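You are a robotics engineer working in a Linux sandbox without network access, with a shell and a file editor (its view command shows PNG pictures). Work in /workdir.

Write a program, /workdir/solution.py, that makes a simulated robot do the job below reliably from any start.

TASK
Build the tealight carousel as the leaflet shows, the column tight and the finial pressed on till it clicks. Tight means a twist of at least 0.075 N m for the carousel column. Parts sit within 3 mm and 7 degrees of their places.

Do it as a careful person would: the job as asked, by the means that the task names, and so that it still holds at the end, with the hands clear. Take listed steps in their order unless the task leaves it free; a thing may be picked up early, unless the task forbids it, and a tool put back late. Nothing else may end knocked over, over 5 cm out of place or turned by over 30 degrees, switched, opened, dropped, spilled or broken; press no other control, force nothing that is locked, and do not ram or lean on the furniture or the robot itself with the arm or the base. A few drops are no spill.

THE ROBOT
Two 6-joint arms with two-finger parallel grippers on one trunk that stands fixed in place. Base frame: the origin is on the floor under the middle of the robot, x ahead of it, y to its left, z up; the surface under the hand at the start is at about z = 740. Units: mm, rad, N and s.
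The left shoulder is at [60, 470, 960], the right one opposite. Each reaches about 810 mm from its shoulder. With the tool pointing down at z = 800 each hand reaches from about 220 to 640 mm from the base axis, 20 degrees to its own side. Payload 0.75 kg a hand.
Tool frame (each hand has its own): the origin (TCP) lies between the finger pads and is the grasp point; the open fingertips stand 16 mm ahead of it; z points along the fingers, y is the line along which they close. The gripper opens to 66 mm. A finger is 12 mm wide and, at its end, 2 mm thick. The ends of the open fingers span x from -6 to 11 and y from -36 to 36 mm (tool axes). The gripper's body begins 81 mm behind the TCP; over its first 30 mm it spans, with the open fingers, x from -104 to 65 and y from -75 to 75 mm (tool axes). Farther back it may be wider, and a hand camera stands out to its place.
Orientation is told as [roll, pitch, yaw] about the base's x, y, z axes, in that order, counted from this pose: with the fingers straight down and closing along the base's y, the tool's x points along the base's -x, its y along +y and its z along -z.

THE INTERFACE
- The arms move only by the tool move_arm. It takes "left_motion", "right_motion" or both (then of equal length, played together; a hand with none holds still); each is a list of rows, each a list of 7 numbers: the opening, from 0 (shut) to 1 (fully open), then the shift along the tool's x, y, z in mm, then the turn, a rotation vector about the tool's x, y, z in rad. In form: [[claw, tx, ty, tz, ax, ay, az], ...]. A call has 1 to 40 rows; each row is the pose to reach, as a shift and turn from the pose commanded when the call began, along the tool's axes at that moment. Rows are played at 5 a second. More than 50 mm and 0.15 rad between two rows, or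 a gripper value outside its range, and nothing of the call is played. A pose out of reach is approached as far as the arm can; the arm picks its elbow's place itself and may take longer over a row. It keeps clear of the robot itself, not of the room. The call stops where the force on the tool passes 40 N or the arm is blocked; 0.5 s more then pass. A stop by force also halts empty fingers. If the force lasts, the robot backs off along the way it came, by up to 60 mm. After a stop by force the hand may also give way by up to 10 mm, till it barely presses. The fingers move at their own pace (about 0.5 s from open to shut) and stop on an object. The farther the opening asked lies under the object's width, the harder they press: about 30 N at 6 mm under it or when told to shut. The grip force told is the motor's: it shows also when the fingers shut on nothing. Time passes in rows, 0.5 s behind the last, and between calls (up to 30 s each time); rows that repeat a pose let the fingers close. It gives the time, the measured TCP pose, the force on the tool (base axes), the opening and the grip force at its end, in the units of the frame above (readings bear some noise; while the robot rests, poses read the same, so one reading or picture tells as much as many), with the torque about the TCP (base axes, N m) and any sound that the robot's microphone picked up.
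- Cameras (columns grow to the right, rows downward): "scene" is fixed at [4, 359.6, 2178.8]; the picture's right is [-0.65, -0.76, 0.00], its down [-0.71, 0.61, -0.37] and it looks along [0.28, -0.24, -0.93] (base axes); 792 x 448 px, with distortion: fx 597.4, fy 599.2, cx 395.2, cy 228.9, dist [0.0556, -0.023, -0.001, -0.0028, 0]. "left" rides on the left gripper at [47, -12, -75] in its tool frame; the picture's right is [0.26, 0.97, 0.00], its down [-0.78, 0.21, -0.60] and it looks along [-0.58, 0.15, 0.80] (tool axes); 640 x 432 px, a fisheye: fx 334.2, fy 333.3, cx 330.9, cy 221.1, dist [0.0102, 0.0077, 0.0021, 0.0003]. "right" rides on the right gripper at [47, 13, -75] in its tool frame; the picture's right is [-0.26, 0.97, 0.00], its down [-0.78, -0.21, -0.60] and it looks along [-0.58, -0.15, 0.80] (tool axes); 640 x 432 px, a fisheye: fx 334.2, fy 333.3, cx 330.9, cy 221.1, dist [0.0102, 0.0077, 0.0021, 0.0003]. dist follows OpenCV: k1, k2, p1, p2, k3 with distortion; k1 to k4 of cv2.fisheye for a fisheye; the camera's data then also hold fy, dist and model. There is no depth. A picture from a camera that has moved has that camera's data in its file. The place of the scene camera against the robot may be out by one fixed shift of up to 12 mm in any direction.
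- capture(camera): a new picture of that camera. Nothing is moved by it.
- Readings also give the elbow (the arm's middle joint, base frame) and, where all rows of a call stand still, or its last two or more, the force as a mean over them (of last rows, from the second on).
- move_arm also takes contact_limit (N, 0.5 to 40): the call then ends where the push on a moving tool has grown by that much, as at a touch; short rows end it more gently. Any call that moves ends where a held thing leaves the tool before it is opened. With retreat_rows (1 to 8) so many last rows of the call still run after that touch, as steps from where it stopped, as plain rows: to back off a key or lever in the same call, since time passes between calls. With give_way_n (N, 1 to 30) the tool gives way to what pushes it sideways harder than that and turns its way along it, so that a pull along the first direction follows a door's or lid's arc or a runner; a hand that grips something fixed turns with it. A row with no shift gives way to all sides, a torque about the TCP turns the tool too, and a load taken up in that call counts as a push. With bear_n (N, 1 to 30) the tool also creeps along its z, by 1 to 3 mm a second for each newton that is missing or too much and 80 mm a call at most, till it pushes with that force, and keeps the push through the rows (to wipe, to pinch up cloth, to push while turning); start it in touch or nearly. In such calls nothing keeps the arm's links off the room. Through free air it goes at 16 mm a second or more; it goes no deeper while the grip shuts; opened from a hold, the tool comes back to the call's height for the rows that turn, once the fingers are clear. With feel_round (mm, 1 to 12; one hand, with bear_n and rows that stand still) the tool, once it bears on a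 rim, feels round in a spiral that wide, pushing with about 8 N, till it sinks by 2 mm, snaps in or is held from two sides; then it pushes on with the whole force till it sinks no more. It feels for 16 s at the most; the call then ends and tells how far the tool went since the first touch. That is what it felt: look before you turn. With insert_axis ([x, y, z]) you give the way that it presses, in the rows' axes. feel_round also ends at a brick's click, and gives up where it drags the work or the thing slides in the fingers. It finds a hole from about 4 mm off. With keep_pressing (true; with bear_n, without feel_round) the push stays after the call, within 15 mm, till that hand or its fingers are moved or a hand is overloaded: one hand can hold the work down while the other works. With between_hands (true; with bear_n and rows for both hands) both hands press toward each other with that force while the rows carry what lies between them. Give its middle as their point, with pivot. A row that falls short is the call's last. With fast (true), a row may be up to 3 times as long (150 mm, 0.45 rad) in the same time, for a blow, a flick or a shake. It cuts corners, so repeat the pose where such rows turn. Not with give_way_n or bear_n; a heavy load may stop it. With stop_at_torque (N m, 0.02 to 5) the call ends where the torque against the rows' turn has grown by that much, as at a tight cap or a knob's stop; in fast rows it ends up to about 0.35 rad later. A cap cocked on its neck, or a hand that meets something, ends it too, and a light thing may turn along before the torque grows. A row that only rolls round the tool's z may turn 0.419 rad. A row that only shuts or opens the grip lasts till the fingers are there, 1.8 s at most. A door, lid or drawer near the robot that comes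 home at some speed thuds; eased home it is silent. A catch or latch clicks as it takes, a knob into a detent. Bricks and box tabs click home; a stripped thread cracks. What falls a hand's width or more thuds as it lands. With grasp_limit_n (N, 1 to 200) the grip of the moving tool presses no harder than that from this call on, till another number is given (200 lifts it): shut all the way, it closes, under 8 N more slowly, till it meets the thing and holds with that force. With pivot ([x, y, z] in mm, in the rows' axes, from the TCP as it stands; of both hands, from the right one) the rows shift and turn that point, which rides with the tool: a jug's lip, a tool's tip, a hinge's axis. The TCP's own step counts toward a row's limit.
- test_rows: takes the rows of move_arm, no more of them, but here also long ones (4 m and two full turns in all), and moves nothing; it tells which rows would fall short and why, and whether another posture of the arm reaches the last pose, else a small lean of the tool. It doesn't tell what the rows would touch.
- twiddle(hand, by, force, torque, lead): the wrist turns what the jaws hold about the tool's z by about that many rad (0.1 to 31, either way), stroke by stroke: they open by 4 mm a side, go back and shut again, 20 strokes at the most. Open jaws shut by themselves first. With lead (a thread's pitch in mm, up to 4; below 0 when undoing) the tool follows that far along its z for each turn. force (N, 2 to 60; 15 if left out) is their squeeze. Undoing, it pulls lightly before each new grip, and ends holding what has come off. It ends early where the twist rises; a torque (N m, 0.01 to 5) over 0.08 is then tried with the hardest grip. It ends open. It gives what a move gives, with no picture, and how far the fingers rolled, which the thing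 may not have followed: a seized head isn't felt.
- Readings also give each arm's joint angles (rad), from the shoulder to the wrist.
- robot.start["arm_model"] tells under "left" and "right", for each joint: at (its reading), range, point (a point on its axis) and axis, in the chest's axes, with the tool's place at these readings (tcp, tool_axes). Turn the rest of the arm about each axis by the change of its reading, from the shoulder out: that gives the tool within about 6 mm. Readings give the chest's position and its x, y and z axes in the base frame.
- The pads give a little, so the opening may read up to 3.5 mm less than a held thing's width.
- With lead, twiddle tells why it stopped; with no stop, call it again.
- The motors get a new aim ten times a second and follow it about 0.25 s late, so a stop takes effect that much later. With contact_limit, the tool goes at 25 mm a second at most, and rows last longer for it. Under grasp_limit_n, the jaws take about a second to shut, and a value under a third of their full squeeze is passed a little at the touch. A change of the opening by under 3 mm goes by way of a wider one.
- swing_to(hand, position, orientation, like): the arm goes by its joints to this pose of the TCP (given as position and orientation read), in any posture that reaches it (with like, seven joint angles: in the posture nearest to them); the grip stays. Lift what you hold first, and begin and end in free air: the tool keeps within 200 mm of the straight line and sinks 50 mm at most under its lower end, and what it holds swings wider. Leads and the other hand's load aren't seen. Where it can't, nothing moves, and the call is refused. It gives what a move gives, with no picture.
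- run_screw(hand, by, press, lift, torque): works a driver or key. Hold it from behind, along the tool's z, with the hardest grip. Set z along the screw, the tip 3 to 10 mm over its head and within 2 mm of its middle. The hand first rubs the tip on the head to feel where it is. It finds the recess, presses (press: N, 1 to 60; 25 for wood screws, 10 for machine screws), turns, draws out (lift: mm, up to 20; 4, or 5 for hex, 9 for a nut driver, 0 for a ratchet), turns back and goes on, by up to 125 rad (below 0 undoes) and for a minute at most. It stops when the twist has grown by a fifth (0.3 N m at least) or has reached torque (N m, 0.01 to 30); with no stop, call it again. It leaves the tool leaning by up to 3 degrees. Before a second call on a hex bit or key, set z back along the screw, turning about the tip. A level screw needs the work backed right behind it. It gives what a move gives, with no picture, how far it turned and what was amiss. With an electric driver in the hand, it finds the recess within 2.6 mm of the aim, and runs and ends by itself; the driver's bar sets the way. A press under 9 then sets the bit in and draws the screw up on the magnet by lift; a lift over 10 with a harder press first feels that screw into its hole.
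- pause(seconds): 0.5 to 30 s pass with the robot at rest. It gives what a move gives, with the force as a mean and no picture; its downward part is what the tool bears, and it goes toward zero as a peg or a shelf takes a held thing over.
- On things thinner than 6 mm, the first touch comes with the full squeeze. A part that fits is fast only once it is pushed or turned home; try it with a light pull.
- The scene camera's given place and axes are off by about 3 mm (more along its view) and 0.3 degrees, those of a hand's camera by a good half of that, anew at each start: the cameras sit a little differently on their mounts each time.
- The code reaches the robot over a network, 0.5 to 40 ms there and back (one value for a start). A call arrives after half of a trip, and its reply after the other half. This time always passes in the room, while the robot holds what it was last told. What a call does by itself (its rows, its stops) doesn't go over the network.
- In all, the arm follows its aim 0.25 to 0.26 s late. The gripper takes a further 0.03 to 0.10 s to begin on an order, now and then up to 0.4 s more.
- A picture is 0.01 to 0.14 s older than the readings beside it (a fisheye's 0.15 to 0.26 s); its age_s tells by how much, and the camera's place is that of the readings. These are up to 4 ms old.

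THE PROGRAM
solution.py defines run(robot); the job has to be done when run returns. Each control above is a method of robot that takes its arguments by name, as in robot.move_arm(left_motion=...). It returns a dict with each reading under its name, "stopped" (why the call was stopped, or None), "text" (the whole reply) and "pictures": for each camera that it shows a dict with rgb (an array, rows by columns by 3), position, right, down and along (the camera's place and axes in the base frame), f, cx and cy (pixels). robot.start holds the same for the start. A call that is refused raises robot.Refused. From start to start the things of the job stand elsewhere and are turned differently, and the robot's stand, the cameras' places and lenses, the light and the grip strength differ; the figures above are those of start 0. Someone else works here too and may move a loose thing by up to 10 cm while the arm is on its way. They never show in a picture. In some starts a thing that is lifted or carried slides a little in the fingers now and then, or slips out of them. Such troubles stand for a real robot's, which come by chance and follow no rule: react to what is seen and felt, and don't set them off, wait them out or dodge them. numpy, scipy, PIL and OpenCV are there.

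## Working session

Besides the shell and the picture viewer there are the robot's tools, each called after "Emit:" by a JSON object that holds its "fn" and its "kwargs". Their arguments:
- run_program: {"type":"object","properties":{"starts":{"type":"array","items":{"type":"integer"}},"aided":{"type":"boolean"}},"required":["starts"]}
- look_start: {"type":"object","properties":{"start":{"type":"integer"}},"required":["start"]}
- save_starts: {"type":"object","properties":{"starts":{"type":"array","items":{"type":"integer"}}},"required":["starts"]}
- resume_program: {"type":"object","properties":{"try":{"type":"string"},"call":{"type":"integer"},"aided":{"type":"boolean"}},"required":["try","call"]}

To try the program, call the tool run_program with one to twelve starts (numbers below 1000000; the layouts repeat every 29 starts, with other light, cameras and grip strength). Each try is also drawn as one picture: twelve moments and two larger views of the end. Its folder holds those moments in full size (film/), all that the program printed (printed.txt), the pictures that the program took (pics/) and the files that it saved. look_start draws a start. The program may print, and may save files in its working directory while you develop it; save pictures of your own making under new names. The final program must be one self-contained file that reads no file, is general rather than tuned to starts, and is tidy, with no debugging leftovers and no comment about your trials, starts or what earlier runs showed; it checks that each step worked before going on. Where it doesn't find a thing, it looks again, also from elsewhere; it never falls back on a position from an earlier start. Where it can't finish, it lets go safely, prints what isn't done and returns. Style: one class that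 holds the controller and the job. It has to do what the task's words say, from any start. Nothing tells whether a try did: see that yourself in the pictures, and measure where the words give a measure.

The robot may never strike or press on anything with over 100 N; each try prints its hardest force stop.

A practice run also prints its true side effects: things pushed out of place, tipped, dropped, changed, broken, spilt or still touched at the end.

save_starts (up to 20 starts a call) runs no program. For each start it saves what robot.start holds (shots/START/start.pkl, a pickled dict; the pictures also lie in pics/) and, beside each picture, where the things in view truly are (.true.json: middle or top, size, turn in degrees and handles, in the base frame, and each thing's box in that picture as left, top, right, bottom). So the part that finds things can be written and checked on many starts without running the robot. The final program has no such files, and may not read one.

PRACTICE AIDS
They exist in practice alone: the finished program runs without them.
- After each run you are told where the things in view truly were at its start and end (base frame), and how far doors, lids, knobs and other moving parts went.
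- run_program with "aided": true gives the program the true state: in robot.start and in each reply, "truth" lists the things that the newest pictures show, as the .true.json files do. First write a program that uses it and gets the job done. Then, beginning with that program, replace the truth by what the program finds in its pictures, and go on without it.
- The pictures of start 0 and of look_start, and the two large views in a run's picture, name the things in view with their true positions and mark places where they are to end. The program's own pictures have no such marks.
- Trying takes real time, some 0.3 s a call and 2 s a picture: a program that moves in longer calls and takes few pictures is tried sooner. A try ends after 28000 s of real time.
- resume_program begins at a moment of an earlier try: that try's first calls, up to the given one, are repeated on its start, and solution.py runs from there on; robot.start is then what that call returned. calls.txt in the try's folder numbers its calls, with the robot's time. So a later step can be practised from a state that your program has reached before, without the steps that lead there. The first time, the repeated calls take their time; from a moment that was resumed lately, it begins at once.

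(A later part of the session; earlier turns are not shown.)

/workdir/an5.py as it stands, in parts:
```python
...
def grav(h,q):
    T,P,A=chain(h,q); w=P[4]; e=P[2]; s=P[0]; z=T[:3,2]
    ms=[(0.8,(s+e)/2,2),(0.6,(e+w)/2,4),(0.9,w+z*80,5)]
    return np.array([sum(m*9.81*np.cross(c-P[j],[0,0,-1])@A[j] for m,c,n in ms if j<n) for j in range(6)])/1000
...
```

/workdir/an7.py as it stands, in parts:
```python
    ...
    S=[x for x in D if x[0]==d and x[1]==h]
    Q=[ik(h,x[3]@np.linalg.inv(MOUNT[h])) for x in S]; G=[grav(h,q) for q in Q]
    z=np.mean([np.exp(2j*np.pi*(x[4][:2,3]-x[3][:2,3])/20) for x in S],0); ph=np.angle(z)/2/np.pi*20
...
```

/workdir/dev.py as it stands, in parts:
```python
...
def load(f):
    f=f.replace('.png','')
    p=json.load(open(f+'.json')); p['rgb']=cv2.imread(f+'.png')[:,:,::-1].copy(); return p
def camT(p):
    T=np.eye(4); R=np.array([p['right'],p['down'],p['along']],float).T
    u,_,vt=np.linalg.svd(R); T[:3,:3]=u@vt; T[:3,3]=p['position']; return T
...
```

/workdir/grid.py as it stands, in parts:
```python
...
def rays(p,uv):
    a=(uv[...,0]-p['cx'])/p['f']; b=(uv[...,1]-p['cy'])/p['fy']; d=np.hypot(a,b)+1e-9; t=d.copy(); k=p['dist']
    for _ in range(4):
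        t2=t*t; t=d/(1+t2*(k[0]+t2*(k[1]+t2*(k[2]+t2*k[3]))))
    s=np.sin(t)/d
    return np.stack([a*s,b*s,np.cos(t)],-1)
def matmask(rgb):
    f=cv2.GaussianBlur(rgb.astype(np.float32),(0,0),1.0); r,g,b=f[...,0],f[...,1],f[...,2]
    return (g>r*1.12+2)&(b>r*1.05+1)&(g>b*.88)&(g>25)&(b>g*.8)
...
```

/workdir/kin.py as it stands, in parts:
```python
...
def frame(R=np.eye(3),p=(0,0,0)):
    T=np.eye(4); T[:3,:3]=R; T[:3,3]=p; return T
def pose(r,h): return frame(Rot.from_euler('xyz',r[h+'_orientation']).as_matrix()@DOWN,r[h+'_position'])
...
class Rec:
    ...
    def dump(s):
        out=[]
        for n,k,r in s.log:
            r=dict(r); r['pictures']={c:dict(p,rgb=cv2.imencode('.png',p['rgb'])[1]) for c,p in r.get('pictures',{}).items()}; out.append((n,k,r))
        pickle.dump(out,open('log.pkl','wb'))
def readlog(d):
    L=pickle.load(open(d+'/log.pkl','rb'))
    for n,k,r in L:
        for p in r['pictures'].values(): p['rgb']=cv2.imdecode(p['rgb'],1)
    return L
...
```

View /workdir/v/a.png

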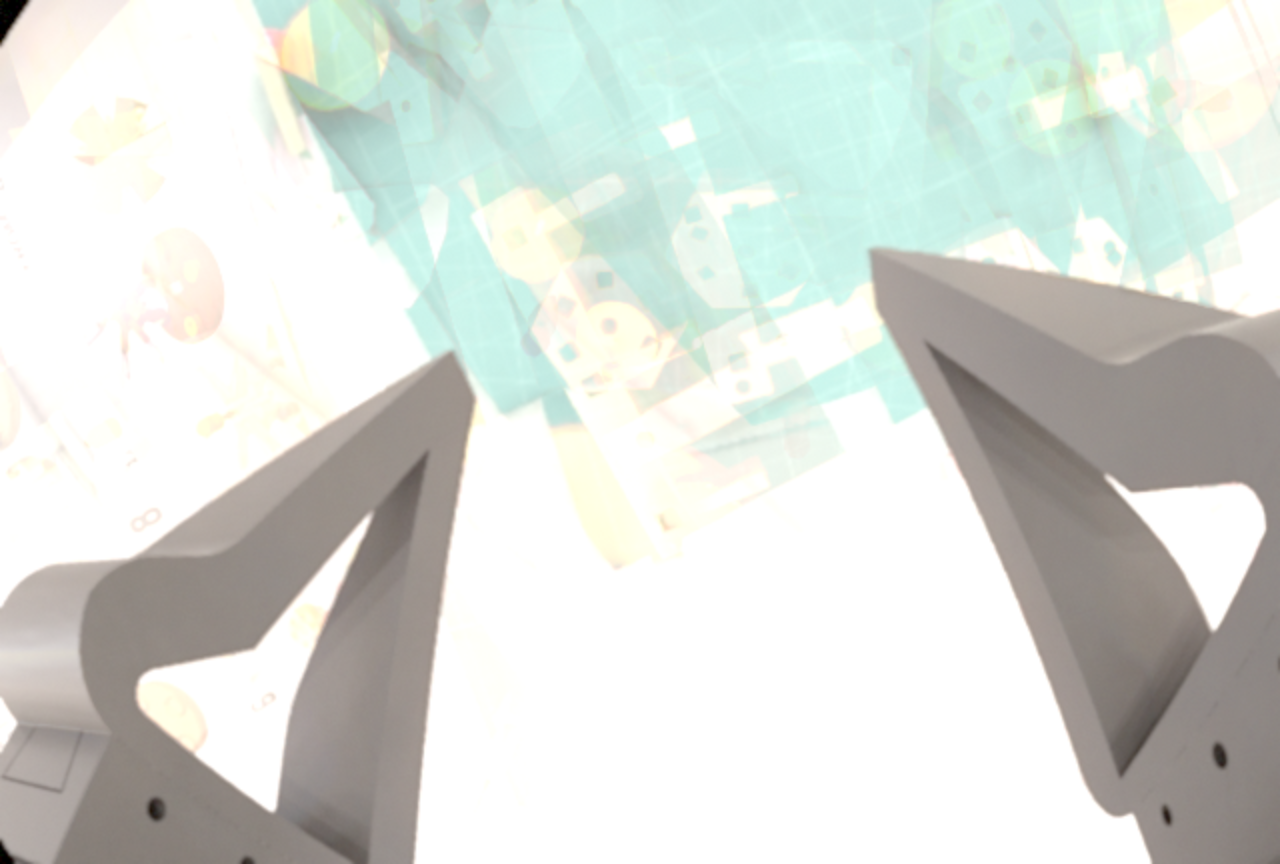

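```bash
cd /workdir; cat > an8.py <<'EOF'
from an5 import *
def rays_any(p,uv):
    if p['model']=='fisheye': return rays(p,uv)
    K=np.array([[p['f'],0,p['cx']],[0,p['fy'],p['cy']],[0,0,1]]); n=cv2.undistortPoints(uv.astype(np.float64)[:,None],K,np.array(p['dist'],float))[:,0]; return np.c_[n,np.ones(len(n))]
for s in range(32):
    r=pickle.load(open(f'shots/{s}/start.pkl','rb')); p=r['pictures']['scene']; T=camT(p)
    m=cv2.morphologyEx(matmask(p['rgb']).astype(np.uint8),cv2.MORPH_OPEN,np.ones((5,5),np.uint8)); v,u=np.nonzero(m); d=rays_any(p,np.c_[u,v])@T[:3,:3].T; X=T[:3,3]+d*((748-T[2,3])/d[:,2:])
    lo,hi=np.percentile(X[:,:2],[.3,99.7],axis=0)
    print(s,'mat',(lo+hi)/2,hi-lo,*[(np.linalg.inv(pose(r,h))@camT(r['pictures'][h]))[:3,3] for h in SIGN],[round(r['pictures'][h]['f']) for h in SIGN],r['pictures']['left']['rgb'].shape[:2],p['model'])
E=[]
for d in ['runs/005_start0','runs/005_start5','runs/005_start8','runs/005_start12']:
  L=readlog(d)
  for h in SIGN:
    prev=None
    for i,(n,k,r) in enumerate(L):
        if n=='move_arm' and L[i+1][0]=='capture':
            qc=ik(h,k['note'][h]); q=ik(h,pose(r,h))
            if prev is not None: E.append(((qc-q)*1000,qc-prev,grav(h,q)))
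            prev=qc
e,v,g=map(np.array,zip(*E))
for j in range(6):
    k=np.abs(v[:,j])>.05; s=np.sign(v[k,j]); A=np.c_[np.ones(k.sum()),g[k,j],s,s*np.abs(g[k,j])]; x=np.linalg.lstsq(A,e[k,j],rcond=None)[0]; print(j,x,(A@x-e[k,j]).std(),g[:,j].mean(),g[:,j].std())
EOF
python3 an8.py
```

```text
0 mat [449.67  12.88] [344.4  770.07] [ 47.93 -11.82 -75.25] [ 46.4   12.76 -76.3 ] [334, 334] (432, 640) radial
1 mat [451.42  -6.98] [348.4  775.16] [ 46.33 -13.05 -75.04] [ 47.65  12.12 -76.05] [334, 334] (432, 640) radial
2 mat [501.8   -4.86] [349.83 778.48] [ 47.94 -13.59 -75.24] [ 47.63  12.87 -76.28] [334, 334] (432, 640) radial
3 mat [457.75 -89.82] [349.6  777.77] [ 47.68 -12.06 -75.11] [ 46.68  12.77 -76.15] [334, 334] (432, 640) radial
4 mat [489.94   6.95] [346.51 777.88] [ 48.19 -12.11 -75.32] [ 46.2   12.83 -76.29] [334, 334] (432, 640) radial
5 mat [502.47 -42.33] [348.   772.39] [ 48.21 -12.14 -75.04] [ 46.16  12.77 -75.87] [334, 334] (432, 640) radial
6 mat [458.04 -49.91] [348.45 777.27] [ 46.17 -12.69 -75.31] [ 47.6   11.92 -75.94] [334, 334] (432, 640) radial
7 mat [457.14   3.94] [350.64 780.59] [ 47.58 -11.52 -74.8 ] [ 46.7   12.76 -76.1 ] [334, 334] (432, 640) radial
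8 mat [445.92  -0.91] [346.66 774.85] [ 47.63 -12.49 -75.05] [ 46.54  12.99 -76.15] [334, 334] (432, 640) radial
9 mat [454.67   9.67] [347.48 776.1 ] [ 47.93 -12.14 -75.17] [ 46.81  12.94 -76.11] [334, 334] (432, 640) radial
10 mat [448.77 -55.31] [351.13 777.52] [ 46.51 -13.34 -75.08] [ 48.    12.29 -76.18] [334, 334] (432, 640) radial
11 mat [506.4  -44.46] [348.46 776.54] [ 47.13 -11.66 -75.77] [ 46.44  12.13 -75.91] [334, 334] (432, 640) radial
12 mat [449.64   6.08] [348.79 778.57] [ 48.2  -12.94 -75.12] [ 47.14  13.28 -76.39] [334, 334] (432, 640) radial
13 mat [459.07   6.7 ] [348.28 780.75] [ 47.23 -11.84 -75.08] [ 46.85  11.98 -76.23] [334, 334] (432, 640) radial
14 mat [458.82 -96.88] [345.07 765.97] [ 47.13 -11.34 -75.26] [ 46.28  11.92 -76.35] [334, 334] (432, 640) radial
15 mat [498.17   2.42] [349.94 780.7 ] [ 47.95 -12.54 -75.23] [ 46.87  13.23 -76.09] [334, 334] (432, 640) radial
16 mat [456.96  -1.77] [349.11 775.98] [ 47.05 -13.34 -75.21] [ 47.79  12.62 -76.14] [334, 334] (432, 640) radial
17 mat [512.97 -16.79] [349.62 780.26] [ 46.38 -12.34 -75.13] [ 47.2   11.76 -76.27] [334, 334] (432, 640) radial
18 mat [451.73 -28.87] [347.64 775.36] [ 47.08 -13.39 -75.12] [ 48.    12.77 -76.08] [334, 334] (432, 640) radial
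19 mat [463.46  -5.09] [344.43 772.06] [ 46.26 -12.25 -75.16] [ 47.55  11.98 -76.32] [334, 334] (432, 640) radial
20 mat [502.66 -43.75] [350.  781.6] [ 48.21 -12.49 -75.03] [ 46.96  13.42 -76.05] [334, 334] (432, 640) radial
21 mat [452.5   -8.63] [346.47 774.74] [ 46.46 -13.33 -75.27] [ 47.93  12.11 -76.29] [334, 334] (432, 640) radial
22 mat [450.08  -7.83] [350.93 781.58] [ 46.67 -13.34 -75.48] [ 47.77  12.68 -76.29] [334, 334] (432, 640) radial
23 mat [454.54 -48.3 ] [345.59 773.08] [ 47.11 -12.94 -75.26] [ 47.81  12.92 -76.27] [334, 334] (432, 640) radial
24 mat [509.24  -5.27] [345.95 771.86] [ 46.26 -12.14 -75.3 ] [ 47.43  11.86 -76.02] [334, 334] (432, 640) radial
25 mat [461.73   7.24] [346.91 776.27] [ 47.62 -11.84 -75.05] [ 46.42  12.75 -75.97] [334, 334] (432, 640) radial
26 mat [514.33 -55.84] [350.58 780.55] [ 46.32 -12.03 -75.36] [ 47.3   11.54 -76.44] [334, 334] (432, 640) radial
27 mat [446.13  10.49] [347.62 774.52] [ 48.15 -12.13 -75.64] [ 46.69  13.03 -76.37] [334, 334] (432, 640) radial
28 mat [449.09 -88.16] [346.47 772.54] [ 47.41 -11.61 -75.11] [ 46.31  12.45 -76.05] [334, 334] (432, 640) radial
29 mat [449.78   8.72] [346.57 770.05] [ 47.67 -11.99 -75.12] [ 46.65  12.88 -76.4 ] [334, 334] (432, 640) radial
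30 mat [450.08   0.53] [352.91 783.36] [ 47.08 -13.49 -75.37] [ 47.65  13.17 -76.23] [334, 334] (432, 640) radial
31 mat [489.39  -4.11] [345.19 761.81] [ 47.71 -13.24 -75.3 ] [ 47.22  13.27 -76.2 ] [334, 334] (432, 640) radial
0 [-0.05  0.    4.04  0.  ] 2.1154935008169184 0.0 0.0
1 [-1.23 -2.67  0.49  1.79] 2.7392835993931497 5.920634646752936 1.2790966770689098
2 [-4.17 -1.81  9.29 -0.29] 4.377130278400423 3.211370652195392 0.1792765542171337
3 [  0.13 -14.76   1.47   2.  ] 2.673943673548984 0.012597592358768908 0.14669401409777771
4 [ 0.54 -9.49  1.91  1.12] 3.4951999725870753 -0.05386447947165941 0.15363323722218442
5 [0.3  0.   6.06 0.  ] 3.055880149854182 0.0 0.0
```

```bash
cd /workdir; sed -e 's/Q=\[ik(h,x\[3\]@np.linalg.inv(MOUNT\[h\])) for x in S\]/Q=[ik(h,x[2]) for x in S]/' -e "s/,'\\\\n   off'.*$/)/" an7.py > an7b.py; python3 an7b.py | tail -8; python3 - <<'EOF'
import sys; sys.path.insert(0,'/workdir')
import os; os.chdir('/workdir')
from an5 import *
for h in SIGN:
    S=[x for x in D if x[0]=='runs/005_start0' and x[1]==h]
    M=np.array([np.linalg.inv(x[2])@x[3] for x in S]); u,_,vt=np.linalg.svd(M.mean(0)[:3,:3]); Mm=frame(u@vt,np.mean(M,0)[:3,3])
    dq=np.array([ik(h,x[3]@np.linalg.inv(Mm))-ik(h,x[2]) for x in S])*1000; print(dq.std(0)); 
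    print(np.array([np.r_[m[:3,3]-Mm[:3,3],Rot.from_matrix(m[:3,:3]@Mm[:3,:3].T).as_rotvec()*1000, np.degrees(ik(h,x[2])[5])] for m,x in zip(M,S)])[:14])
EOF
```

```text
runs/005_start0 left res [0.32 0.29 0.21 0.29 0.25 0.24]
runs/005_start0 right res [0.28 0.33 0.25 0.31 0.35 0.41]
runs/005_start12 left res [0.27 0.46 0.22 0.36 0.28 0.38]
runs/005_start12 right res [0.38 0.29 0.25 0.23 0.28 0.28]
runs/005_start5 left res [0.51 0.45 0.51 0.49 0.41 0.5 ]
runs/005_start5 right res [0.35 0.29 0.26 0.24 0.24 0.31]
runs/005_start8 left res [0.37 0.42 0.27 0.33 0.33 0.33]
runs/005_start8 right res [0.47 0.53 0.32 0.41 0.38 0.26]
[1.16 0.82 1.32 1.   1.57 1.78]
[[   0.16   -1.03    0.11    0.63   -1.09   -0.08   82.52]
 [   0.35   -0.04    0.11    1.42   -0.37   -0.23    8.23]
 [  -0.9     0.31   -0.21   -1.83   -0.6     0.08 -104.25]
 [   0.44   -0.27   -0.31    0.56    0.5     0.23   33.78]
 [   0.5    -0.22   -0.27    1.89   -0.13    0.35   18.88]
 [  -0.22    0.87    0.26   -1.96   -0.55   -0.13  -76.  ]
 [  -0.19    0.63    0.09   -1.3     0.24    0.02  -70.96]
 [   0.15    0.78    0.24   -1.17    0.13    1.3   -57.03]
 [   0.08   -0.6    -0.     -0.21   -0.51    0.06   51.15]
 [  -0.01   -1.02   -0.23    0.76    0.02   -1.24   87.71]
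 [   0.05   -0.74    0.14    1.75   -0.78    1.26   85.41]
 [   0.59   -0.03    0.1     0.38    0.08   -0.01   21.3 ]
 [  -1.01    0.7    -0.07   -0.81    0.38   -0.46 -129.67]
 [  -0.67    0.6    -0.41   -2.4    -0.26    0.42 -101.77]]
[1.01 1.19 1.94 0.74 1.29 1.64]
[[ -0.    -1.05   0.13  -1.17   0.11   1.05 -41.26]
 [  0.08  -0.38  -0.34  -1.45  -0.28   0.5  -51.39]
 [ -0.19  -0.82   0.44  -0.19  -0.98   0.    -8.65]
 [  0.53   0.59  -0.03   1.19   0.13  -0.52 128.  ]
 [ -0.16   0.37   0.15   1.24   1.56   0.6   75.3 ]
 [  0.32  -0.91   0.    -0.85  -1.47  -1.   -91.11]
 [  0.4    0.76  -0.06   1.06  -1.21   0.05  99.01]
 [  0.1    0.41   0.12   0.53  -0.44   0.14  54.09]
 [ -0.81  -0.68   0.23   0.24   0.88  -1.72   2.62]
 [  0.13   0.56  -0.22   0.43   0.54  -0.39  74.63]
 [ -0.22  -0.33   0.13  -0.37  -0.31   0.25 -62.24]
 [ -0.38   0.69  -0.14   1.05   0.38   0.52  51.92]
 [ -0.23  -0.09  -0.03   0.17  -0.13  -1.02  66.43]
 [  0.21   0.84   0.1    1.52   0.28   0.55  86.79]]
```

```bash
mkdir -p /workdir/src; cd /workdir; cat > src/a_head.py <<'EOF'
"""Builds the tealight carousel of the leaflet.

All places are in mm in a frame that is parallel to the robot's base frame and
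pinned to the cutting mat, whose printed grid tells each hand camera where it
truly is. Poses are 4 x 4 matrices.
"""
from types import SimpleNamespace as Record

import cv2
import numpy as np
from scipy.spatial import ConvexHull
from scipy.spatial.transform import Rotation

cv2.setNumThreads(1)

# ------------------------------------------------------------------ the robot
HANDS = ('left', 'right')
SIDE = {'left': 1, 'right': -1}
OTHER = {'left': 'right', 'right': 'left'}
SHOULDER = {h: np.array([60.0, 470.0 * SIDE[h], 960.0]) for h in HANDS}
UPPER_ARM = np.array([60.0, 0.0, 300.0])
FOREARM = 300.0
HAND_LENGTH = 199.7
JOINT_LOW = np.array([-3.05, -1.81, 0.03, -3.05, -1.83, -3.05])
JOINT_HIGH = np.array([3.05, 1.22, 3.10, 3.05, 2.19, 3.05])
FULL_OPENING = 66.0
DOWN = np.diag([-1.0, 1.0, -1.0])
UP = np.array([0.0, 0.0, 1.0])
# How far a joint rests from its aim, in rad: a fixed part and a part per N m of weight.
SAG = np.array([[0, -1.2, -4.2, 0, 0.5, 0], [0, -2.67, -1.8, -14.8, -9.5, 0]]) / 1000
STICTION = np.array([[4.0, 0.5, 7.5, 1.8, 2.0, 5.5], [0, 1.75, 0, 0, 0, 0]]) / 1000
# Spread of the unknowns that take an arm's readings to its camera's true pose: joint
# zeros, joint play, bending, the shoulder's shift and tilt, the camera's shift and turn.
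ARM_SPREAD = np.r_[.02, .015, .015, .06, .06, .07, [.0012] * 6, .0003, .002, .004, .004,
                   10, 10, 4, .008, .008, [2.0] * 3, [.004] * 3]
PLAY = slice(6, 12)

# ------------------------------------------------------------------- the room
TABLE_Z = 740.0
MAT_Z = 748.0
MAT_HALF = np.array([174.0, 390.0])
GRID = 20.0


class Trouble(Exception):
    """A step that did not work."""


# ------------------------------------------------------------------- geometry
def unit(v):
    v = np.asarray(v, float)
    return v / (np.linalg.norm(v, axis=-1, keepdims=True) + 1e-12)


def rot_x(a):
    c, s = np.cos(a), np.sin(a)
    return np.array([[1, 0, 0], [0, c, -s], [0, s, c]])


def rot_y(a):
    c, s = np.cos(a), np.sin(a)
    return np.array([[c, 0, s], [0, 1, 0], [-s, 0, c]])


def rot_z(a):
    c, s = np.cos(a), np.sin(a)
    return np.array([[c, -s, 0], [s, c, 0], [0, 0, 1]])


def turn_by(vector):
    return cv2.Rodrigues(np.asarray(vector, float))[0]


def turn_of(matrix):
    return Rotation.from_matrix(matrix).as_rotvec()


def frame(rotation=np.eye(3), place=(0, 0, 0)):
    pose = np.eye(4)
    pose[:3, :3], pose[:3, 3] = rotation, place
    return pose


def shift(x=0.0, y=0.0, z=0.0):
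    return frame(place=(x, y, z))


def inverse(pose):
    return frame(pose[:3, :3].T, -pose[:3, :3].T @ pose[:3, 3])


def carry(pose, points):
    return np.asarray(points, float) @ pose[:3, :3].T + pose[:3, 3]


def difference(pose, origin):
    """The shift and turn, in the axes of the room, that take origin to pose."""
    return np.r_[pose[:3, 3] - origin[:3, 3], turn_of(pose[:3, :3] @ origin[:3, :3].T)]


def nudged(pose, step):
    return frame(turn_by(step[3:]) @ pose[:3, :3], pose[:3, 3] + step[:3])


def wrap(value, period=2 * np.pi):
    return (value + period / 2) % period - period / 2


def axes_from(right, down, along):
    u, _, vt = np.linalg.svd(np.array([right, down, along], float).T)
    return u @ vt


MOUNT = {h: frame(axes_from([.256 * s, .9667, 0], [-.7762, .2056 * s, -.5962],
                            [-.5763, .1527 * s, .8028]), [47.1, -12.55 * s, -75.7 + .5 * s])
         for h, s in SIDE.items()}


def arm_chain(hand, q):
    """The tool's pose, and a point on each joint's axis and that axis, at joint angles q."""
    waist = rot_z(q[0])
    upper = waist @ rot_y(q[1])
    fore = upper @ rot_y(q[2])
    rolled = fore @ rot_z(q[3])
    tool = rolled @ rot_y(q[4]) @ rot_z(q[5])
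    shoulder = SHOULDER[hand]
    elbow = shoulder + upper @ UPPER_ARM
    wrist = elbow + fore[:, 2] * FOREARM
    return (frame(tool, wrist + tool[:, 2] * HAND_LENGTH),
            np.array([shoulder, shoulder, elbow, elbow, wrist, wrist]),
            np.array([UP, upper[:, 1], fore[:, 1], fore[:, 2], rolled[:, 1], tool[:, 2]]))


def arm_pose(hand, q):
    return arm_chain(hand, q)[0]


def arm_joints(hand, pose, near=None):
    """Joint angles for a tool pose, None out of reach; the wrist is bent as in near."""
    wrist = pose[:3, 3] - pose[:3, 2] * HAND_LENGTH - SHOULDER[hand]
    upper, crank = np.linalg.norm(UPPER_ARM), np.arctan2(UPPER_ARM[0], UPPER_ARM[2])
    cosine = (wrist @ wrist - upper ** 2 - FOREARM ** 2) / (2 * upper * FOREARM)
    if abs(cosine) > 1:
        return None
    bend = np.arccos(cosine)
    waist = np.arctan2(wrist[1], wrist[0])
    lift = (np.arctan2(np.hypot(wrist[0], wrist[1]), wrist[2]) - crank
            - np.arctan2(FOREARM * np.sin(bend), upper + FOREARM * cosine))
    m = (rot_z(waist) @ rot_y(lift + bend + crank)).T @ pose[:3, :3]
    options = [np.array([waist, lift, bend + crank, np.arctan2(s * m[1, 2], s * m[0, 2]),
                         s * np.arccos(np.clip(m[2, 2], -1, 1)),
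                         np.arctan2(s * m[2, 1], -s * m[2, 0])]) for s in (1, -1)]
    if near is None:
        return options[0]
    best = min(options, key=lambda q: abs(wrap(q[3] - near[3])))
    return near + wrap(best - near)


def weight_torques(hand, q):
    """Roughly what the arm's own weight asks of each joint, in N m."""
    tool, points, axes = arm_chain(hand, q)
    centres = np.array([(points[0] + points[2]) / 2, (points[2] + points[4]) / 2,
                        points[4] + 80 * tool[:3, 2]])
    mass = np.array([[.8, .6, .9]] * 2 + [[0, .6, .9]] * 2 + [[0, 0, .9], [0, 0, 0]])
    lever = mass @ centres - mass.sum(1)[:, None] * points
    return (lever[:, 0] * axes[:, 1] - lever[:, 1] * axes[:, 0]) * 9.81e-3


def camera_pose(hand, q, errors):
    """Where a hand's camera truly is at the joint readings q, given the arm's errors."""
    bent = q + errors[:6] + errors[PLAY]
    bent[1:5] += errors[12:16] * weight_torques(hand, q)[1:5]
    pose = arm_pose(hand, bent) @ shift(*errors[21:24]) @ MOUNT[hand]
    tilt = turn_by([errors[19], errors[20], 0])
    return frame(tilt @ pose[:3, :3] @ turn_by(errors[24:27]),
                 SHOULDER[hand] + errors[16:19] + tilt @ (pose[:3, 3] - SHOULDER[hand]))


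# -------------------------------------------------------------------- cameras
def project(view, points):
    """Pixels of points of the room."""
    local = (np.asarray(points, float) - view.pose[:3, 3]) @ view.pose[:3, :3]
    x, y, z, k = local[..., 0], local[..., 1], local[..., 2], view.dist
    if view.fisheye:
        radius = np.hypot(x, y) + 1e-9
        angle = np.arctan2(radius, z)
        square = angle * angle
        scale = angle * (1 + square * (k[0] + square * (k[1] + square * (k[2] + square * k[3]))))
        flat = np.stack([x, y], -1) * (scale / radius)[..., None]
    else:
        x, y = x / z, y / z
        square = x * x + y * y
        scale = 1 + square * (k[0] + square * (k[1] + square * k[4]))
        flat = np.stack([x * scale + 2 * k[2] * x * y + k[3] * (square + 2 * x * x),
                         y * scale + 2 * k[3] * x * y + k[2] * (square + 2 * y * y)], -1)
    return flat * view.focal + view.centre


def camera_rays(view, pixels):
    """Unit rays through pixels, in the camera's axes."""
    flat, k = (np.asarray(pixels, float) - view.centre) / view.focal, view.dist
    if not view.fisheye:
        flat = cv2.undistortPoints(flat.reshape(-1, 1, 2), np.eye(3), k).reshape(flat.shape)
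        return unit(np.concatenate([flat, np.ones_like(flat[..., :1])], -1))
    angle = seen = np.linalg.norm(flat, axis=-1, keepdims=True) + 1e-9
    for _ in range(4):
        square = angle * angle
        angle = seen / (1 + square * (k[0] + square * (k[1] + square * (k[2] + square * k[3]))))
    return np.concatenate([flat * np.sin(angle) / seen, np.cos(angle)], -1)


def on_level(view, pixels, z):
    """Where the rays through pixels meet the height z."""
    rays = camera_rays(view, pixels) @ view.pose[:3, :3].T
    return view.pose[:3, 3] + rays * (z - view.pose[2, 3]) / np.minimum(rays[..., 2:], -1e-3)


def make_view(picture):
    return Record(rgb=picture['rgb'], dist=np.array(picture['dist'], float),
                  fisheye=picture['model'] == 'fisheye',
                  focal=np.array([picture['f'], picture['fy']]),
                  centre=np.array([picture['cx'], picture['cy']]),
                  pose=frame(axes_from(picture['right'], picture['down'], picture['along']),
                             picture['position']))


def mat_pixels(rgb):
    red, green, blue = cv2.split(cv2.GaussianBlur(rgb.astype(np.float32), (0, 0), 1.0))
    return ((green > red * 1.12 + 2) & (blue > red * 1.1 + 1) & (green > blue * .85)
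            & (blue > green * .8) & (green > 25))


def grid_points(view):
    """Pixels on the mat's printed lines, with each line's normal and strength."""
    mask = cv2.morphologyEx(mat_pixels(view.rgb).astype(np.uint8), cv2.MORPH_CLOSE, np.ones((3, 3)))
    mask = cv2.erode(mask, np.ones((9, 9))) > 0
    if mask.sum() < 2000:
        return np.zeros((0, 2)), np.zeros((0, 2)), np.zeros(0)
    light = cv2.GaussianBlur(np.log(view.rgb.sum(2, dtype=np.float32) + 20), (0, 0), 1.3)
    dx, dy = cv2.Sobel(light, -1, 1, 0, ksize=1) / 2, cv2.Sobel(light, -1, 0, 1, ksize=1) / 2
    xx, yy = cv2.Sobel(light, -1, 2, 0, ksize=1), cv2.Sobel(light, -1, 0, 2, ksize=1)
    xy = cv2.Sobel(dx, -1, 0, 1, ksize=1) / 2
    ridge = np.maximum(np.hypot((xx - yy) / 2, xy) - (xx + yy) / 2, 0)
    angle = .5 * np.arctan2(cv2.GaussianBlur(-2 * xy * ridge, (0, 0), 1.5),
                            cv2.GaussianBlur((yy - xx) * ridge, (0, 0), 1.5))
    nx, ny = np.cos(angle), np.sin(angle)
    curve = xx * nx * nx + 2 * xy * nx * ny + yy * ny * ny
    offset = -(dx * nx + dy * ny) / np.minimum(curve, -1e-6)
    noise = np.median(np.abs(xx + yy)[mask]) + 1e-5
    keep = (mask & (curve < -max(2 * noise, .002))
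            & (np.abs(offset * nx) <= .5) & (np.abs(offset * ny) <= .5))
    rows, columns = np.nonzero(keep)
    normals = np.c_[nx[keep], ny[keep]]
    return np.c_[columns, rows] + normals * offset[keep][:, None], normals, -curve[keep] / noise


def pose_from_grid(view, mat, rough):
    """The camera's pose by the mat's grid, in the cell nearest to view.pose, with its
    covariance; None where too little of the grid shows. rough: view.pose may be far off."""
    pixels, normals, strength = grid_points(view)
    if len(pixels) < 250:
        return None
    rays = camera_rays(view, pixels)
    planes = unit(np.cross(rays, camera_rays(view, pixels + normals[:, ::-1] * [-1, 1])))
    rotation, place = view.pose[:3, :3], view.pose[:3, 3].copy()
    for scale in (.15, .12, .08, .05, .04, .03, .03) if rough else ():
        normal = planes @ rotation.T
        line = np.eye(3)[np.abs(normal[:, :2]).argmin(1)]
        miss, slope = (normal * line).sum(1), np.cross(normal, line)
        weighted = slope.T * np.minimum(strength, 8) / (1 + (miss / scale) ** 2) ** 2
        rotation = turn_by(-np.linalg.solve(weighted @ slope + 5 * np.eye(3), weighted @ miss)) @ rotation
    normal = np.abs(planes @ rotation.T)[:, :2]
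    keep = (normal.min(1) < .2) & (rays @ rotation[2] < -.3)
    if keep.sum() < 250:
        return None
    rays, across = rays[keep], normal[keep].argmax(1)
    index = np.arange(len(rays))
    ray = rays @ rotation.T
    heights = place[2] - MAT_Z + (np.arange(-20, 20, .5) if rough else np.arange(-3, 3.1, .5))
    waves = np.exp(2j * np.pi / GRID * np.outer(heights, ray[index, across] / -ray[:, 2]))
    sums = waves @ (np.eye(2)[across] * (np.minimum(strength[keep], 8) * ray[:, 2] ** 2)[:, None])
    best = np.abs(sums).sum(1).argmax()
    place += np.r_[wrap(mat - np.angle(sums[best]) * GRID / (2 * np.pi) - place[:2], GRID),
                   MAT_Z + heights[best] - place[2]]
    for scale in (6, 4, 3, 2, 1.5, 1, .7, .7):
        ray = rays @ rotation.T
        reach = ray * ((MAT_Z - place[2]) / ray[:, 2:])
        gradient = np.eye(3)[across]
        gradient[:, 2] = -ray[index, across] / ray[:, 2]
        per_mm = view.focal[0] / np.linalg.norm(reach, axis=1) / np.linalg.norm(gradient, axis=1)
        miss = wrap((place + reach)[index, across] - mat[across], GRID) * per_mm
        slope = np.c_[gradient, np.cross(reach, gradient)] * per_mm[:, None]
        weighted = slope.T / (1 + (miss / scale) ** 2) ** 2
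        information = weighted @ slope + np.diag([1e-3] * 3 + [10] * 3)
        step = -np.linalg.solve(information, weighted @ miss)
        place, rotation = place + step[:3], turn_by(step[3:]) @ rotation
    if np.mean(np.abs(miss) < .7) < .7:
        return None
    place[:2] = view.pose[:2, 3] + wrap(place[:2] - view.pose[:2, 3], GRID)
    return frame(rotation, place), np.linalg.inv(information)


def cell_from_outline(view, mat):
    """The whole cells by which view.pose has to move for the mat's outline to fit the picture."""
    teal = cv2.erode(mat_pixels(view.rgb).astype(np.uint8), np.ones((3, 3)))[::3, ::3] > 0
    rgb = view.rgb[::3, ::3].astype(float)
    white = (rgb.min(2) > 1.3 * np.median(rgb[teal][:, 1])) & (rgb.min(2) > .8 * rgb.max(2))
    inner, outer = (on_level(view, np.argwhere(m)[:, ::-1] * 3, MAT_Z)[:, :2] - mat
                    for m in (teal, white))
    steps = GRID * np.array([(i, j) for i in range(-2, 3) for j in range(-2, 3)])
    wrong = [(np.abs(inner + s) > MAT_HALF).any(1).sum() + (np.abs(outer + s) < MAT_HALF).all(1).sum()
             + .5 * np.linalg.norm(s) for s in steps]
    return steps[np.argmin(wrong)]
EOF
cat > src/c_ctrl.py <<'EOF'


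class CarouselBuilder:
    """The controller of the two arms, and the job."""

    def __init__(self, robot):
        self.robot = robot
        self.arms = {h: Record(errors=np.zeros(len(ARM_SPREAD)), covariance=np.diag(ARM_SPREAD ** 2),
                               mount=MOUNT[h], q=None, aim=None, trim=np.zeros(6), claw=1.0,
                               sightings=0) for h in HANDS}
        self.take(robot.start)
        for hand in HANDS:
            self.guess_aim(hand)
        self.scene = make_view(robot.start['pictures']['scene'])
        self.mat = self.find_mat()

    # ------------------------------------------------------- readings and poses
    def take(self, reply):
        """Notes the readings of a reply."""
        self.reply = reply
        for hand, arm in self.arms.items():
            pose = frame(Rotation.from_euler('xyz', reply[hand + '_orientation']).as_matrix() @ DOWN,
                         reply[hand + '_position'])
            told = np.delete(reply[hand + '_joint angles'], 2) * np.where([1, 0, 0, 1, 0, 1], -SIDE[hand], 1)
            q = arm_joints(hand, pose, told)
            q = told if q is None else q
            if arm.q is not None:
                kept = np.ones(len(ARM_SPREAD))
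                kept[PLAY] = np.exp(-np.abs(q - arm.q) / .1)
                arm.errors = arm.errors * kept
                arm.covariance = arm.covariance * np.outer(kept, kept) + np.diag((1 - kept ** 2) * ARM_SPREAD ** 2)
            arm.q, arm.width = q, reply[hand + '_gripper_width']
            arm.force = np.array(reply[hand + '_contact_force'])
        return reply

    def tool(self, hand, q=None):
        """The tool's true pose, now or at the joint readings q."""
        arm = self.arms[hand]
        return camera_pose(hand, arm.q if q is None else q, arm.errors) @ inverse(arm.mount)

    def joints_for(self, hand, pose, near=None):
        """The joint readings at which the tool truly has this pose, None out of reach."""
        q = arm_joints(hand, pose, near)
        if q is None:
            q = arm_joints(hand, nudged(pose, np.r_[20 * unit(SHOULDER[hand] - pose[:3, 3]), 0, 0, 0]), near)
        for _ in range(3):
            if q is None:
                break
            q = arm_joints(hand, nudged(arm_pose(hand, q), difference(pose, self.tool(hand, q))), q)
        return q

    def find_mat(self):
        """The middle of the mat, by the scene camera."""
        mask = cv2.morphologyEx(mat_pixels(self.scene.rgb).astype(np.uint8), cv2.MORPH_OPEN, np.ones((5, 5)))
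        points = on_level(self.scene, np.argwhere(mask)[:, ::-1], MAT_Z)[:, :2]
        points = points[(np.abs(points - np.median(points, 0)) < 2 * MAT_HALF).all(1)]
        return np.percentile(points, [.3, 99.7], axis=0).mean(0)

    def look(self, hand):
        """A picture with its true pose. What the mat's grid shows also corrects the arm's model."""
        arm = self.arms[hand]
        view = make_view(self.robot.capture(camera=hand)['pictures'][hand])
        view.hand, view.width = hand, arm.width
        view.pose = expected = camera_pose(hand, arm.q, arm.errors)
        new = arm.sightings < 4
        found = pose_from_grid(view, self.mat, new) or pose_from_grid(view, self.mat, True)
        view.on_grid = False
        if found:
            view.pose, covariance = found
            if new:
                view.pose[:2, 3] += cell_from_outline(view, self.mat)
            slopes = np.array([difference(camera_pose(hand, arm.q, arm.errors + step), expected)
                               for step in np.diag(ARM_SPREAD / 10)]).T / (ARM_SPREAD / 10)
            miss = difference(view.pose, expected)
            spread = slopes @ arm.covariance @ slopes.T + covariance + np.diag([.15] * 3 + [.0007] * 3) ** 2
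            view.surprise, view.miss = miss @ np.linalg.solve(spread, miss), miss
            if view.surprise < 400:
                gain = arm.covariance @ slopes.T @ np.linalg.inv(spread)
                arm.errors = arm.errors + gain @ miss
                arm.covariance = arm.covariance - gain @ spread @ gain.T
                arm.sightings += 1
                view.on_grid = True
        if not view.on_grid or np.trace(covariance[:3, :3]) > .3:
            view.pose = camera_pose(hand, arm.q, arm.errors)
        view.tool = view.pose @ inverse(arm.mount)
        return view

    # ------------------------------------------------------------------ moving
    def resting_aim(self, hand, q, push=0.0):
        """The joint aims that hold the arm at q; push, -1 to 1, takes up each joint's friction."""
        weight = weight_torques(hand, q)
        return (q + SAG[0] + SAG[1] * weight + self.arms[hand].trim
                + push * (STICTION[0] + STICTION[1] * np.abs(weight)))

    def guess_aim(self, hand):
        arm = self.arms[hand]
        arm.aim, arm.aim_known = arm_pose(hand, self.resting_aim(hand, arm.q)), False

    def play(self, hand, aims, claws=None, **options):
        """Sends the arm through joint aims, a row each. Tells whether all were played."""
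        arm = self.arms[hand]
        claws = [arm.claw] * len(aims) if claws is None else claws
        poses = [arm_pose(hand, q) for q in aims]
        while poses:
            rows, back = [], inverse(arm.aim)
            for pose, claw in zip(poses[:40], claws):
                step = back @ pose
                turn = turn_of(step[:3, :3])
                if np.linalg.norm(turn) > 2 and rows:
                    break
                rows.append([float(v) for v in (claw, *step[:3, 3], *turn)])
            reply = self.take(self.robot.move_arm(**{hand + '_motion': rows}, **options))
            arm.aim, arm.claw = poses[len(rows) - 1], claws[len(rows) - 1]
            if reply['stopped']:
                self.guess_aim(hand)
                return False
            poses, claws = poses[len(rows):], claws[len(rows):]
        return True

    def swing(self, hand, q):
        """Goes through free air to the joint readings q, after which the arm's aim is known."""
        arm = self.arms[hand]
        arm.trim = np.zeros(6)
        aim = arm_pose(hand, self.resting_aim(hand, q))
        like = np.insert(q * np.where([1, 0, 0, 1, 0, 1], -SIDE[hand], 1), 2, 0)
        self.take(self.robot.swing_to(
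            hand=hand, position=aim[:3, 3].tolist(), like=like.tolist(),
            orientation=Rotation.from_matrix(aim[:3, :3] @ DOWN).as_euler('xyz').tolist()))
        arm.aim, arm.aim_known = aim, True

    def follow(self, hand, path, pace=35.0, hold=1, relax=True, **options):
        """Follows a list of joint readings at pace mm a row, making up for sag and friction."""
        arm = self.arms[hand]
        corners, rows = [arm.q] + list(path), []
        for a, b in zip(corners, corners[1:]):
            poses = [arm_pose(hand, a + (b - a) * t) for t in np.linspace(0, 1, 5)]
            steps = np.array([difference(p, o) for o, p in zip(poses, poses[1:])])
            rows.append(4 * max(np.linalg.norm(steps[:, :3], axis=1).max() / pace, 1e-6,
                                np.linalg.norm(steps[:, 3:], axis=1).max() / min(.105, pace / 200)))
        times = np.r_[0, np.cumsum(rows)]
        samples = np.linspace(0, times[-1], int(np.ceil(times[-1])) + 1)
        track = np.array([np.interp(samples, times, joint) for joint in np.array(corners).T]).T
        pushes = np.clip(np.diff(track, axis=0) * min(len(track) - 1, 4) / .001, -1, 1)
        aims = [self.resting_aim(hand, q, push) for q, push in zip(track[1:], pushes)]
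        aims += aims[-1:] * hold + [self.resting_aim(hand, track[-1])] * relax
        return self.play(hand, aims, **options)

    def line(self, hand, pose, start=None):
        """Joint readings along the straight way to a true pose, None where it is out of reach."""
        q = self.arms[hand].q if start is None else start
        origin = self.tool(hand, q)
        step = difference(pose, origin)
        count = int(max(np.linalg.norm(step[:3]) / 15, np.linalg.norm(step[3:]) / .15)) + 1
        path = []
        for i in range(count):
            q = self.joints_for(hand, nudged(origin, step * (i + 1) / count), q)
            if q is None or np.any(q < JOINT_LOW + .03) or np.any(q > JOINT_HIGH - .03):
                return None
            path.append(q)
        return path

    def move(self, hand, pose, pace=20.0, **options):
        path = self.line(hand, pose)
        if path is None:
            raise Trouble('a place is out of reach')
        return self.follow(hand, path, pace, **options)

    def settle(self, hand, pose, within=.5, point=(0, 0, 0), tries=8):
        """Creeps to a true pose in free air till the tool's point is that near its place."""
        arm = self.arms[hand]
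        for _ in range(tries):
            now = self.tool(hand)
            miss = carry(pose, point) - carry(now, point)
            if np.linalg.norm(miss * [1, 1, .5]) < within and np.linalg.norm(difference(pose, now)[3:]) < .02:
                return True
            goal = self.joints_for(hand, pose, arm.q)
            if goal is None:
                raise Trouble('a place is out of reach')
            self.follow(hand, [goal], 10.0)
            arm.trim = np.clip(arm.trim + .5 * (goal - arm.q), -.03, .03)
        return False

    def set_claw(self, hand, width, **options):
        arm = self.arms[hand]
        rows = [[float(np.clip(width / FULL_OPENING, 0, 1)), 0, 0, 0, 0, 0, 0]] * 2
        self.take(self.robot.move_arm(**{hand + '_motion': rows}, **options))
        arm.claw = rows[0][0]
EOF
cat > build.sh <<'EOF'
cd /workdir; cat src/*.py > sol.py
EOF
sh build.sh
cat > solution.py <<'EOF'
import sys; sys.path.insert(0,'/workdir')
from sol import *
from kin import Rec
import pickle
np.set_printoptions(precision=2,suppress=True,linewidth=170)
def run(robot):
    robot=Rec(robot); b=CarouselBuilder(robot); V=[]
    b.mat=np.array([454.,0])
    def look(h,tag):
        v=b.look(h); v.tag=tag; V.append(v); print(len(V)-1,tag,h,v.on_grid,getattr(v,'surprise',0).__round__(1),getattr(v,'miss',np.zeros(6))*[1,1,1,57,57,57]); return v
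    def go(h,T):
        q=b.joints_for(h,T); up=b.tool(h); 
        p=[]
        if up[2,3]<900: up[2,3]=900; p+=b.line(h,up) or []
        U=T.copy(); U[2,3]=max(900,T[2,3]); qu=b.joints_for(h,U)
        if qu is not None: p.append(qu)
        b.follow(h,p+[q],hold=1); 
    try:
        for h in HANDS:
            look(h,'start'); b.swing(h,b.joints_for(h,frame(DOWN,[330,300*SIDE[h],980]))); look(h,'park')
        def orbit(h,tag,P,zmin,n=6,tilts=(0,.35)):
            P=np.array(P,float); C=[]
            for yaw in np.arange(-2.9,2.9,.2):
              for k,(tilt,ahead) in enumerate(((0,0),(0,60),(.45,20),(.8,0))):
                R=rot_z(yaw)@DOWN@rot_y(-tilt); T=frame(R,P-R@[-ahead,0,30]); T[2,3]=max(T[2,3],zmin)
                q=b.joints_for(h,T)
                if q is None or q[2]<.5 or abs(q[5])>2.7 or abs(q[3])>1.3 or q[4]<.25 or q[4]>2.05: continue
                if carry(T,[[-104,75,-90],[-104,-75,-90],[65,75,-90],[65,-75,-90]])[:,0].max()>690 and abs(T[1,3])<290: continue
                if carry(T,[[-104,75,-81],[-104,-75,-81],[65,75,-81],[65,-75,-81]])[:,2].min()<810: continue
                C.append((q,T,unit((T@MOUNT[h])[:3,3]-P)))
            S=[max(C,key=lambda c:c[2][2])] if C else []
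            while len(S)<min(n,len(C)): S.append(max(C,key=lambda c:min(np.linalg.norm(c[2]-s[2]) for s in S)))
            for q,T,_ in sorted(S,key=lambda c:c[0][5]): go(h,T); look(h,tag)
        for tag,P,z in (('hub',(564,-160,758),812),('tulip',(305,-220,767),815),('tea',(322,-122,756),805),('vane88',(456,-175,762),815),('vane27',(517,-369,752),800),('base',(509,-19,764),815)):
            orbit('right',tag,P,z)
        rng=np.random.default_rng(0)
        go('right',frame(DOWN,[380,-150,860]))
        for i in range(12):
            T=frame(DOWN,np.array([380,-150,860])+rng.normal(0,[2,2,2][i%3]*(1+4*(i%2)),3)); t=robot.log[-1][2].get('time_s'); n=len(robot.log)
            ok=b.settle('right',T,.4); e=difference(T,b.tool('right')); v=look('right','settle'); print('   settle',ok,len(robot.log)-n-1,e[:3],difference(T,v.tool)[:3],b.arms['right'].trim*1000)
        for w in (50,30,10,0,66): b.set_claw('right',w); look('right','claw')
        go('right',frame(DOWN,[300,-300,980]))
        for tag,P,z in (('deck',(293,264,761),812),('vane0',(405,255,769),815),('finial',(417,315,758),812),('vane34',(370,420,747),805),('column',(574,150,800),905)):
            orbit('left',tag,P,z)
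        for w in (50,30,10,0,66): b.set_claw('left',w); look('left','claw')
        go('left',frame(DOWN,[350,200,980]))
        # each hand seen by the other
        for h in ('right',):
            o=OTHER[h]
            R=rot_z(np.pi/2*SIDE[h])@DOWN@rot_y(-.7); go(o,frame(R,[380,-70*SIDE[h],930]))
            for yaw in (-2.4,-1.57,-.8,0,.8,1.57,2.2):
                T=frame(rot_z(yaw)@DOWN,[380,110*SIDE[h],900]); q=b.joints_for(h,T)
                if abs(q[5])>2.9: continue
                go(h,T); w=look(h,'self'); v=look(o,'grip'); v.other=w.tool
            for wd in (20,): b.set_claw(h,wd); v=look(o,'grip'); v.other=w.tool
    finally:
        robot.dump(); pickle.dump(V,open('views.pkl','wb'))
EOF
```

```text
(no output)
```

Emit:
{"fn": "run_program", "kwargs": {"starts": [0]}}

```text
start 0: the program ran to its end; ended at 501 s after 280 calls; force stops 0; side effects: none; picture: runs/007_start0/film.png
truly, at the start (base frame, mm): beeswax tealight middle [293.0, 33.0, 756.0], turned 152.0 degrees; beeswax tealight middle [282.0, 170.0, 756.0], turned 135.0 degrees; beeswax tealight middle [322.0, -122.0, 756.0], turned -161.0 degrees; beeswax tealight middle [315.0, -302.0, 756.0], turned -165.0 degrees; carousel base middle [509.0, -19.0, 764.0], turned 175.0 degrees; green deck middle [293.0, 264.0, 761.0], turned -4.0 degrees; wooden tulip middle [527.0, -213.0, 767.0], turned -109.0 degrees; wooden tulip middle [299.0, -246.0, 767.0], turned 76.0 degrees; wooden tulip middle [312.0, -192.0, 767.0], turned -148.0 degrees; vane hub middle [564.0, -160.0, 758.0], turned -90.0 degrees; card vane middle [370.0, 420.0, 747.0], turned 138.0 degrees; card vane middle [405.0, 255.0, 769.0], turned 0.0 degrees; card vane middle [542.0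, 413.0, 754.0], turned -13.0 degrees; card vane middle [456.0, -175.0, 762.0], turned -95.0 degrees; card vane middle [645.0, -360.0, 758.0], turned -86.0 degrees; card vane middle [517.0, -369.0, 752.0], turned -67.0 degrees
truly, at the end (base frame, mm): beeswax tealight middle [293.0, 33.0, 756.0], turned 152.0 degrees; beeswax tealight middle [282.0, 170.0, 756.0], turned 135.0 degrees; beeswax tealight middle [322.0, -122.0, 756.0], turned -161.0 degrees; beeswax tealight middle [315.0, -302.0, 756.0], turned -165.0 degrees; carousel base middle [509.0, -19.0, 764.0], turned 175.0 degrees; green deck middle [293.0, 264.0, 761.0], turned -4.0 degrees; wooden tulip middle [527.0, -213.0, 767.0], turned -109.0 degrees; wooden tulip middle [299.0, -246.0, 767.0], turned 76.0 degrees; wooden tulip middle [312.0, -192.0, 767.0], turned -148.0 degrees; vane hub middle [564.0, -160.0, 758.0], turned -90.0 degrees; card vane middle [370.0, 420.0, 747.0], turned 138.0 degrees; card vane middle [405.0, 255.0, 769.0], turned 0.0 degrees; card vane middle [542.0, 413.0, 754.0], turned -13.0 degrees; card vane middle [456.0, -175.0, 762.0], turned -95.0 degrees; card vane middle [645.0, -360.0, 758.0], turned -86.0 degrees; card vane middle [517.0, -369.0, 752.0], turned -67.0 degrees
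[-0.61 -0.71 -0.16 -0.06  0.05 -0.17]
65 vane0 left True 14.0 [-0.89  1.16 -0.06  0.   -0.   -0.06]
66 vane0 left True 6.3 [-0.5   0.13 -0.33  0.05 -0.11 -0.04]
67 vane0 left True 11.8 [-0.55  0.34 -0.36  0.32  0.12 -0.03]
68 vane0 left True 0.5 [-0.04  0.1  -0.25 -0.03  0.01  0.  ]
69 finial left True 3.5 [ 0.04 -0.54 -0.15  0.12  0.01  0.01]
70 finial left True 4.2 [-0.39 -0.31  0.15 -0.12 -0.07 -0.09]
71 finial left True 1.4 [-0.39  0.26 -0.4   0.03  0.12 -0.03]
72 finial left True 0.7 [-0.31 -0.09  0.08 -0.    0.02 -0.  ]
73 finial left True 3.3 [ 0.17 -0.07 -0.42 -0.06  0.06 -0.11]
74 finial left True 10.2 [ 0.34 -0.27 -0.13  0.09 -0.22 -0.09]
75 vane34 left True 8.8 [-0.24 -0.86 -0.63  0.25 -0.33 -0.3 ]
76 vane34 left True 17.2 [-0.6  -0.78  0.35  0.2  -0.31 -0.06]
77 vane34 left True 17.1 [ 0.76 -0.15  0.65 -0.16  0.12  0.16]
78 vane34 left True 1.9 [ 0.21  0.04 -0.34  0.01  0.02 -0.08]
79 vane34 left True 6.4 [ 0.66  0.72 -0.53 -0.21 -0.06 -0.16]
80 vane34 left True 8.8 [ 0.21 -0.08 -1.04 -0.26  0.14  0.01]
81 column left True 10.1 [-0.86  0.64 -2.07  0.15  0.16 -0.1 ]
82 column left True 7.2 [-2.19  1.13 -0.8  -0.   -0.26 -0.16]
83 column left True 12.0 [-0.84  0.61  0.07  0.14 -0.03 -0.07]
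84 column left True 9.0 [ 0.29 -0.11  0.98 -0.12  0.05  0.1 ]
85 column left True 9.9 [-0.83  0.86 -0.69 -0.02 -0.18  0.14]
86 column left True 8.2 [-0.89  0.18 -1.27  0.12  0.01 -0.02]
87 claw left True 16.1 [-0.16  0.21  1.07 -0.08 -0.05  0.1 ]
88 claw left True 8.5 [-0.39  0.18  0.49 -0.05 -0.05  0.15]
89 claw left True 3.5 [-0.18 -0.05  0.36  0.01 -0.01  0.09]
90 claw left True 2.8 [-0.24  0.02  0.22 -0.01 -0.04  0.09]
91 claw left True 1.1 [-0.12  0.16  0.06 -0.02 -0.06  0.03]
92 self right True 7.0 [ 0.45  0.55 -0.23  0.01  0.04  0.09]
93 grip left True 10.4 [ 0.16  0.63 -1.25 -0.09 -0.06  0.05]
94 self right True 39.9 [-0.69 -0.79  0.27 -0.24  0.14 -0.02]
95 grip left True 8.4 [ 0.03  0.37 -0.63 -0.15  0.01 -0.08]
96 self right True 8.2 [ 0.29  0.05  0.35  0.11 -0.09 -0.05]
97 grip left True 3.8 [-0.17  0.17 -0.43 -0.1  -0.04 -0.02]
98 self right True 5.6 [ 0.16  0.09  0.03 -0.    0.05 -0.18]
99 grip left True 5.1 [ 0.17  0.37 -0.39 -0.13 -0.   -0.05]
100 self right True 1.1 [ 0.11 -0.13  0.03 -0.03  0.04  0.02]
101 grip left True 4.1 [ 0.04  0.25 -0.47 -0.11 -0.01 -0.03]
102 self right True 56.1 [ 0.64  0.41 -0.39  0.24 -0.28  0.08]
103 grip left True 3.0 [-0.    0.15 -0.4  -0.09 -0.01 -0.02]
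104 grip left True 3.3 [ 0.09  0.27 -0.36 -0.11 -0.02 -0.02]
```

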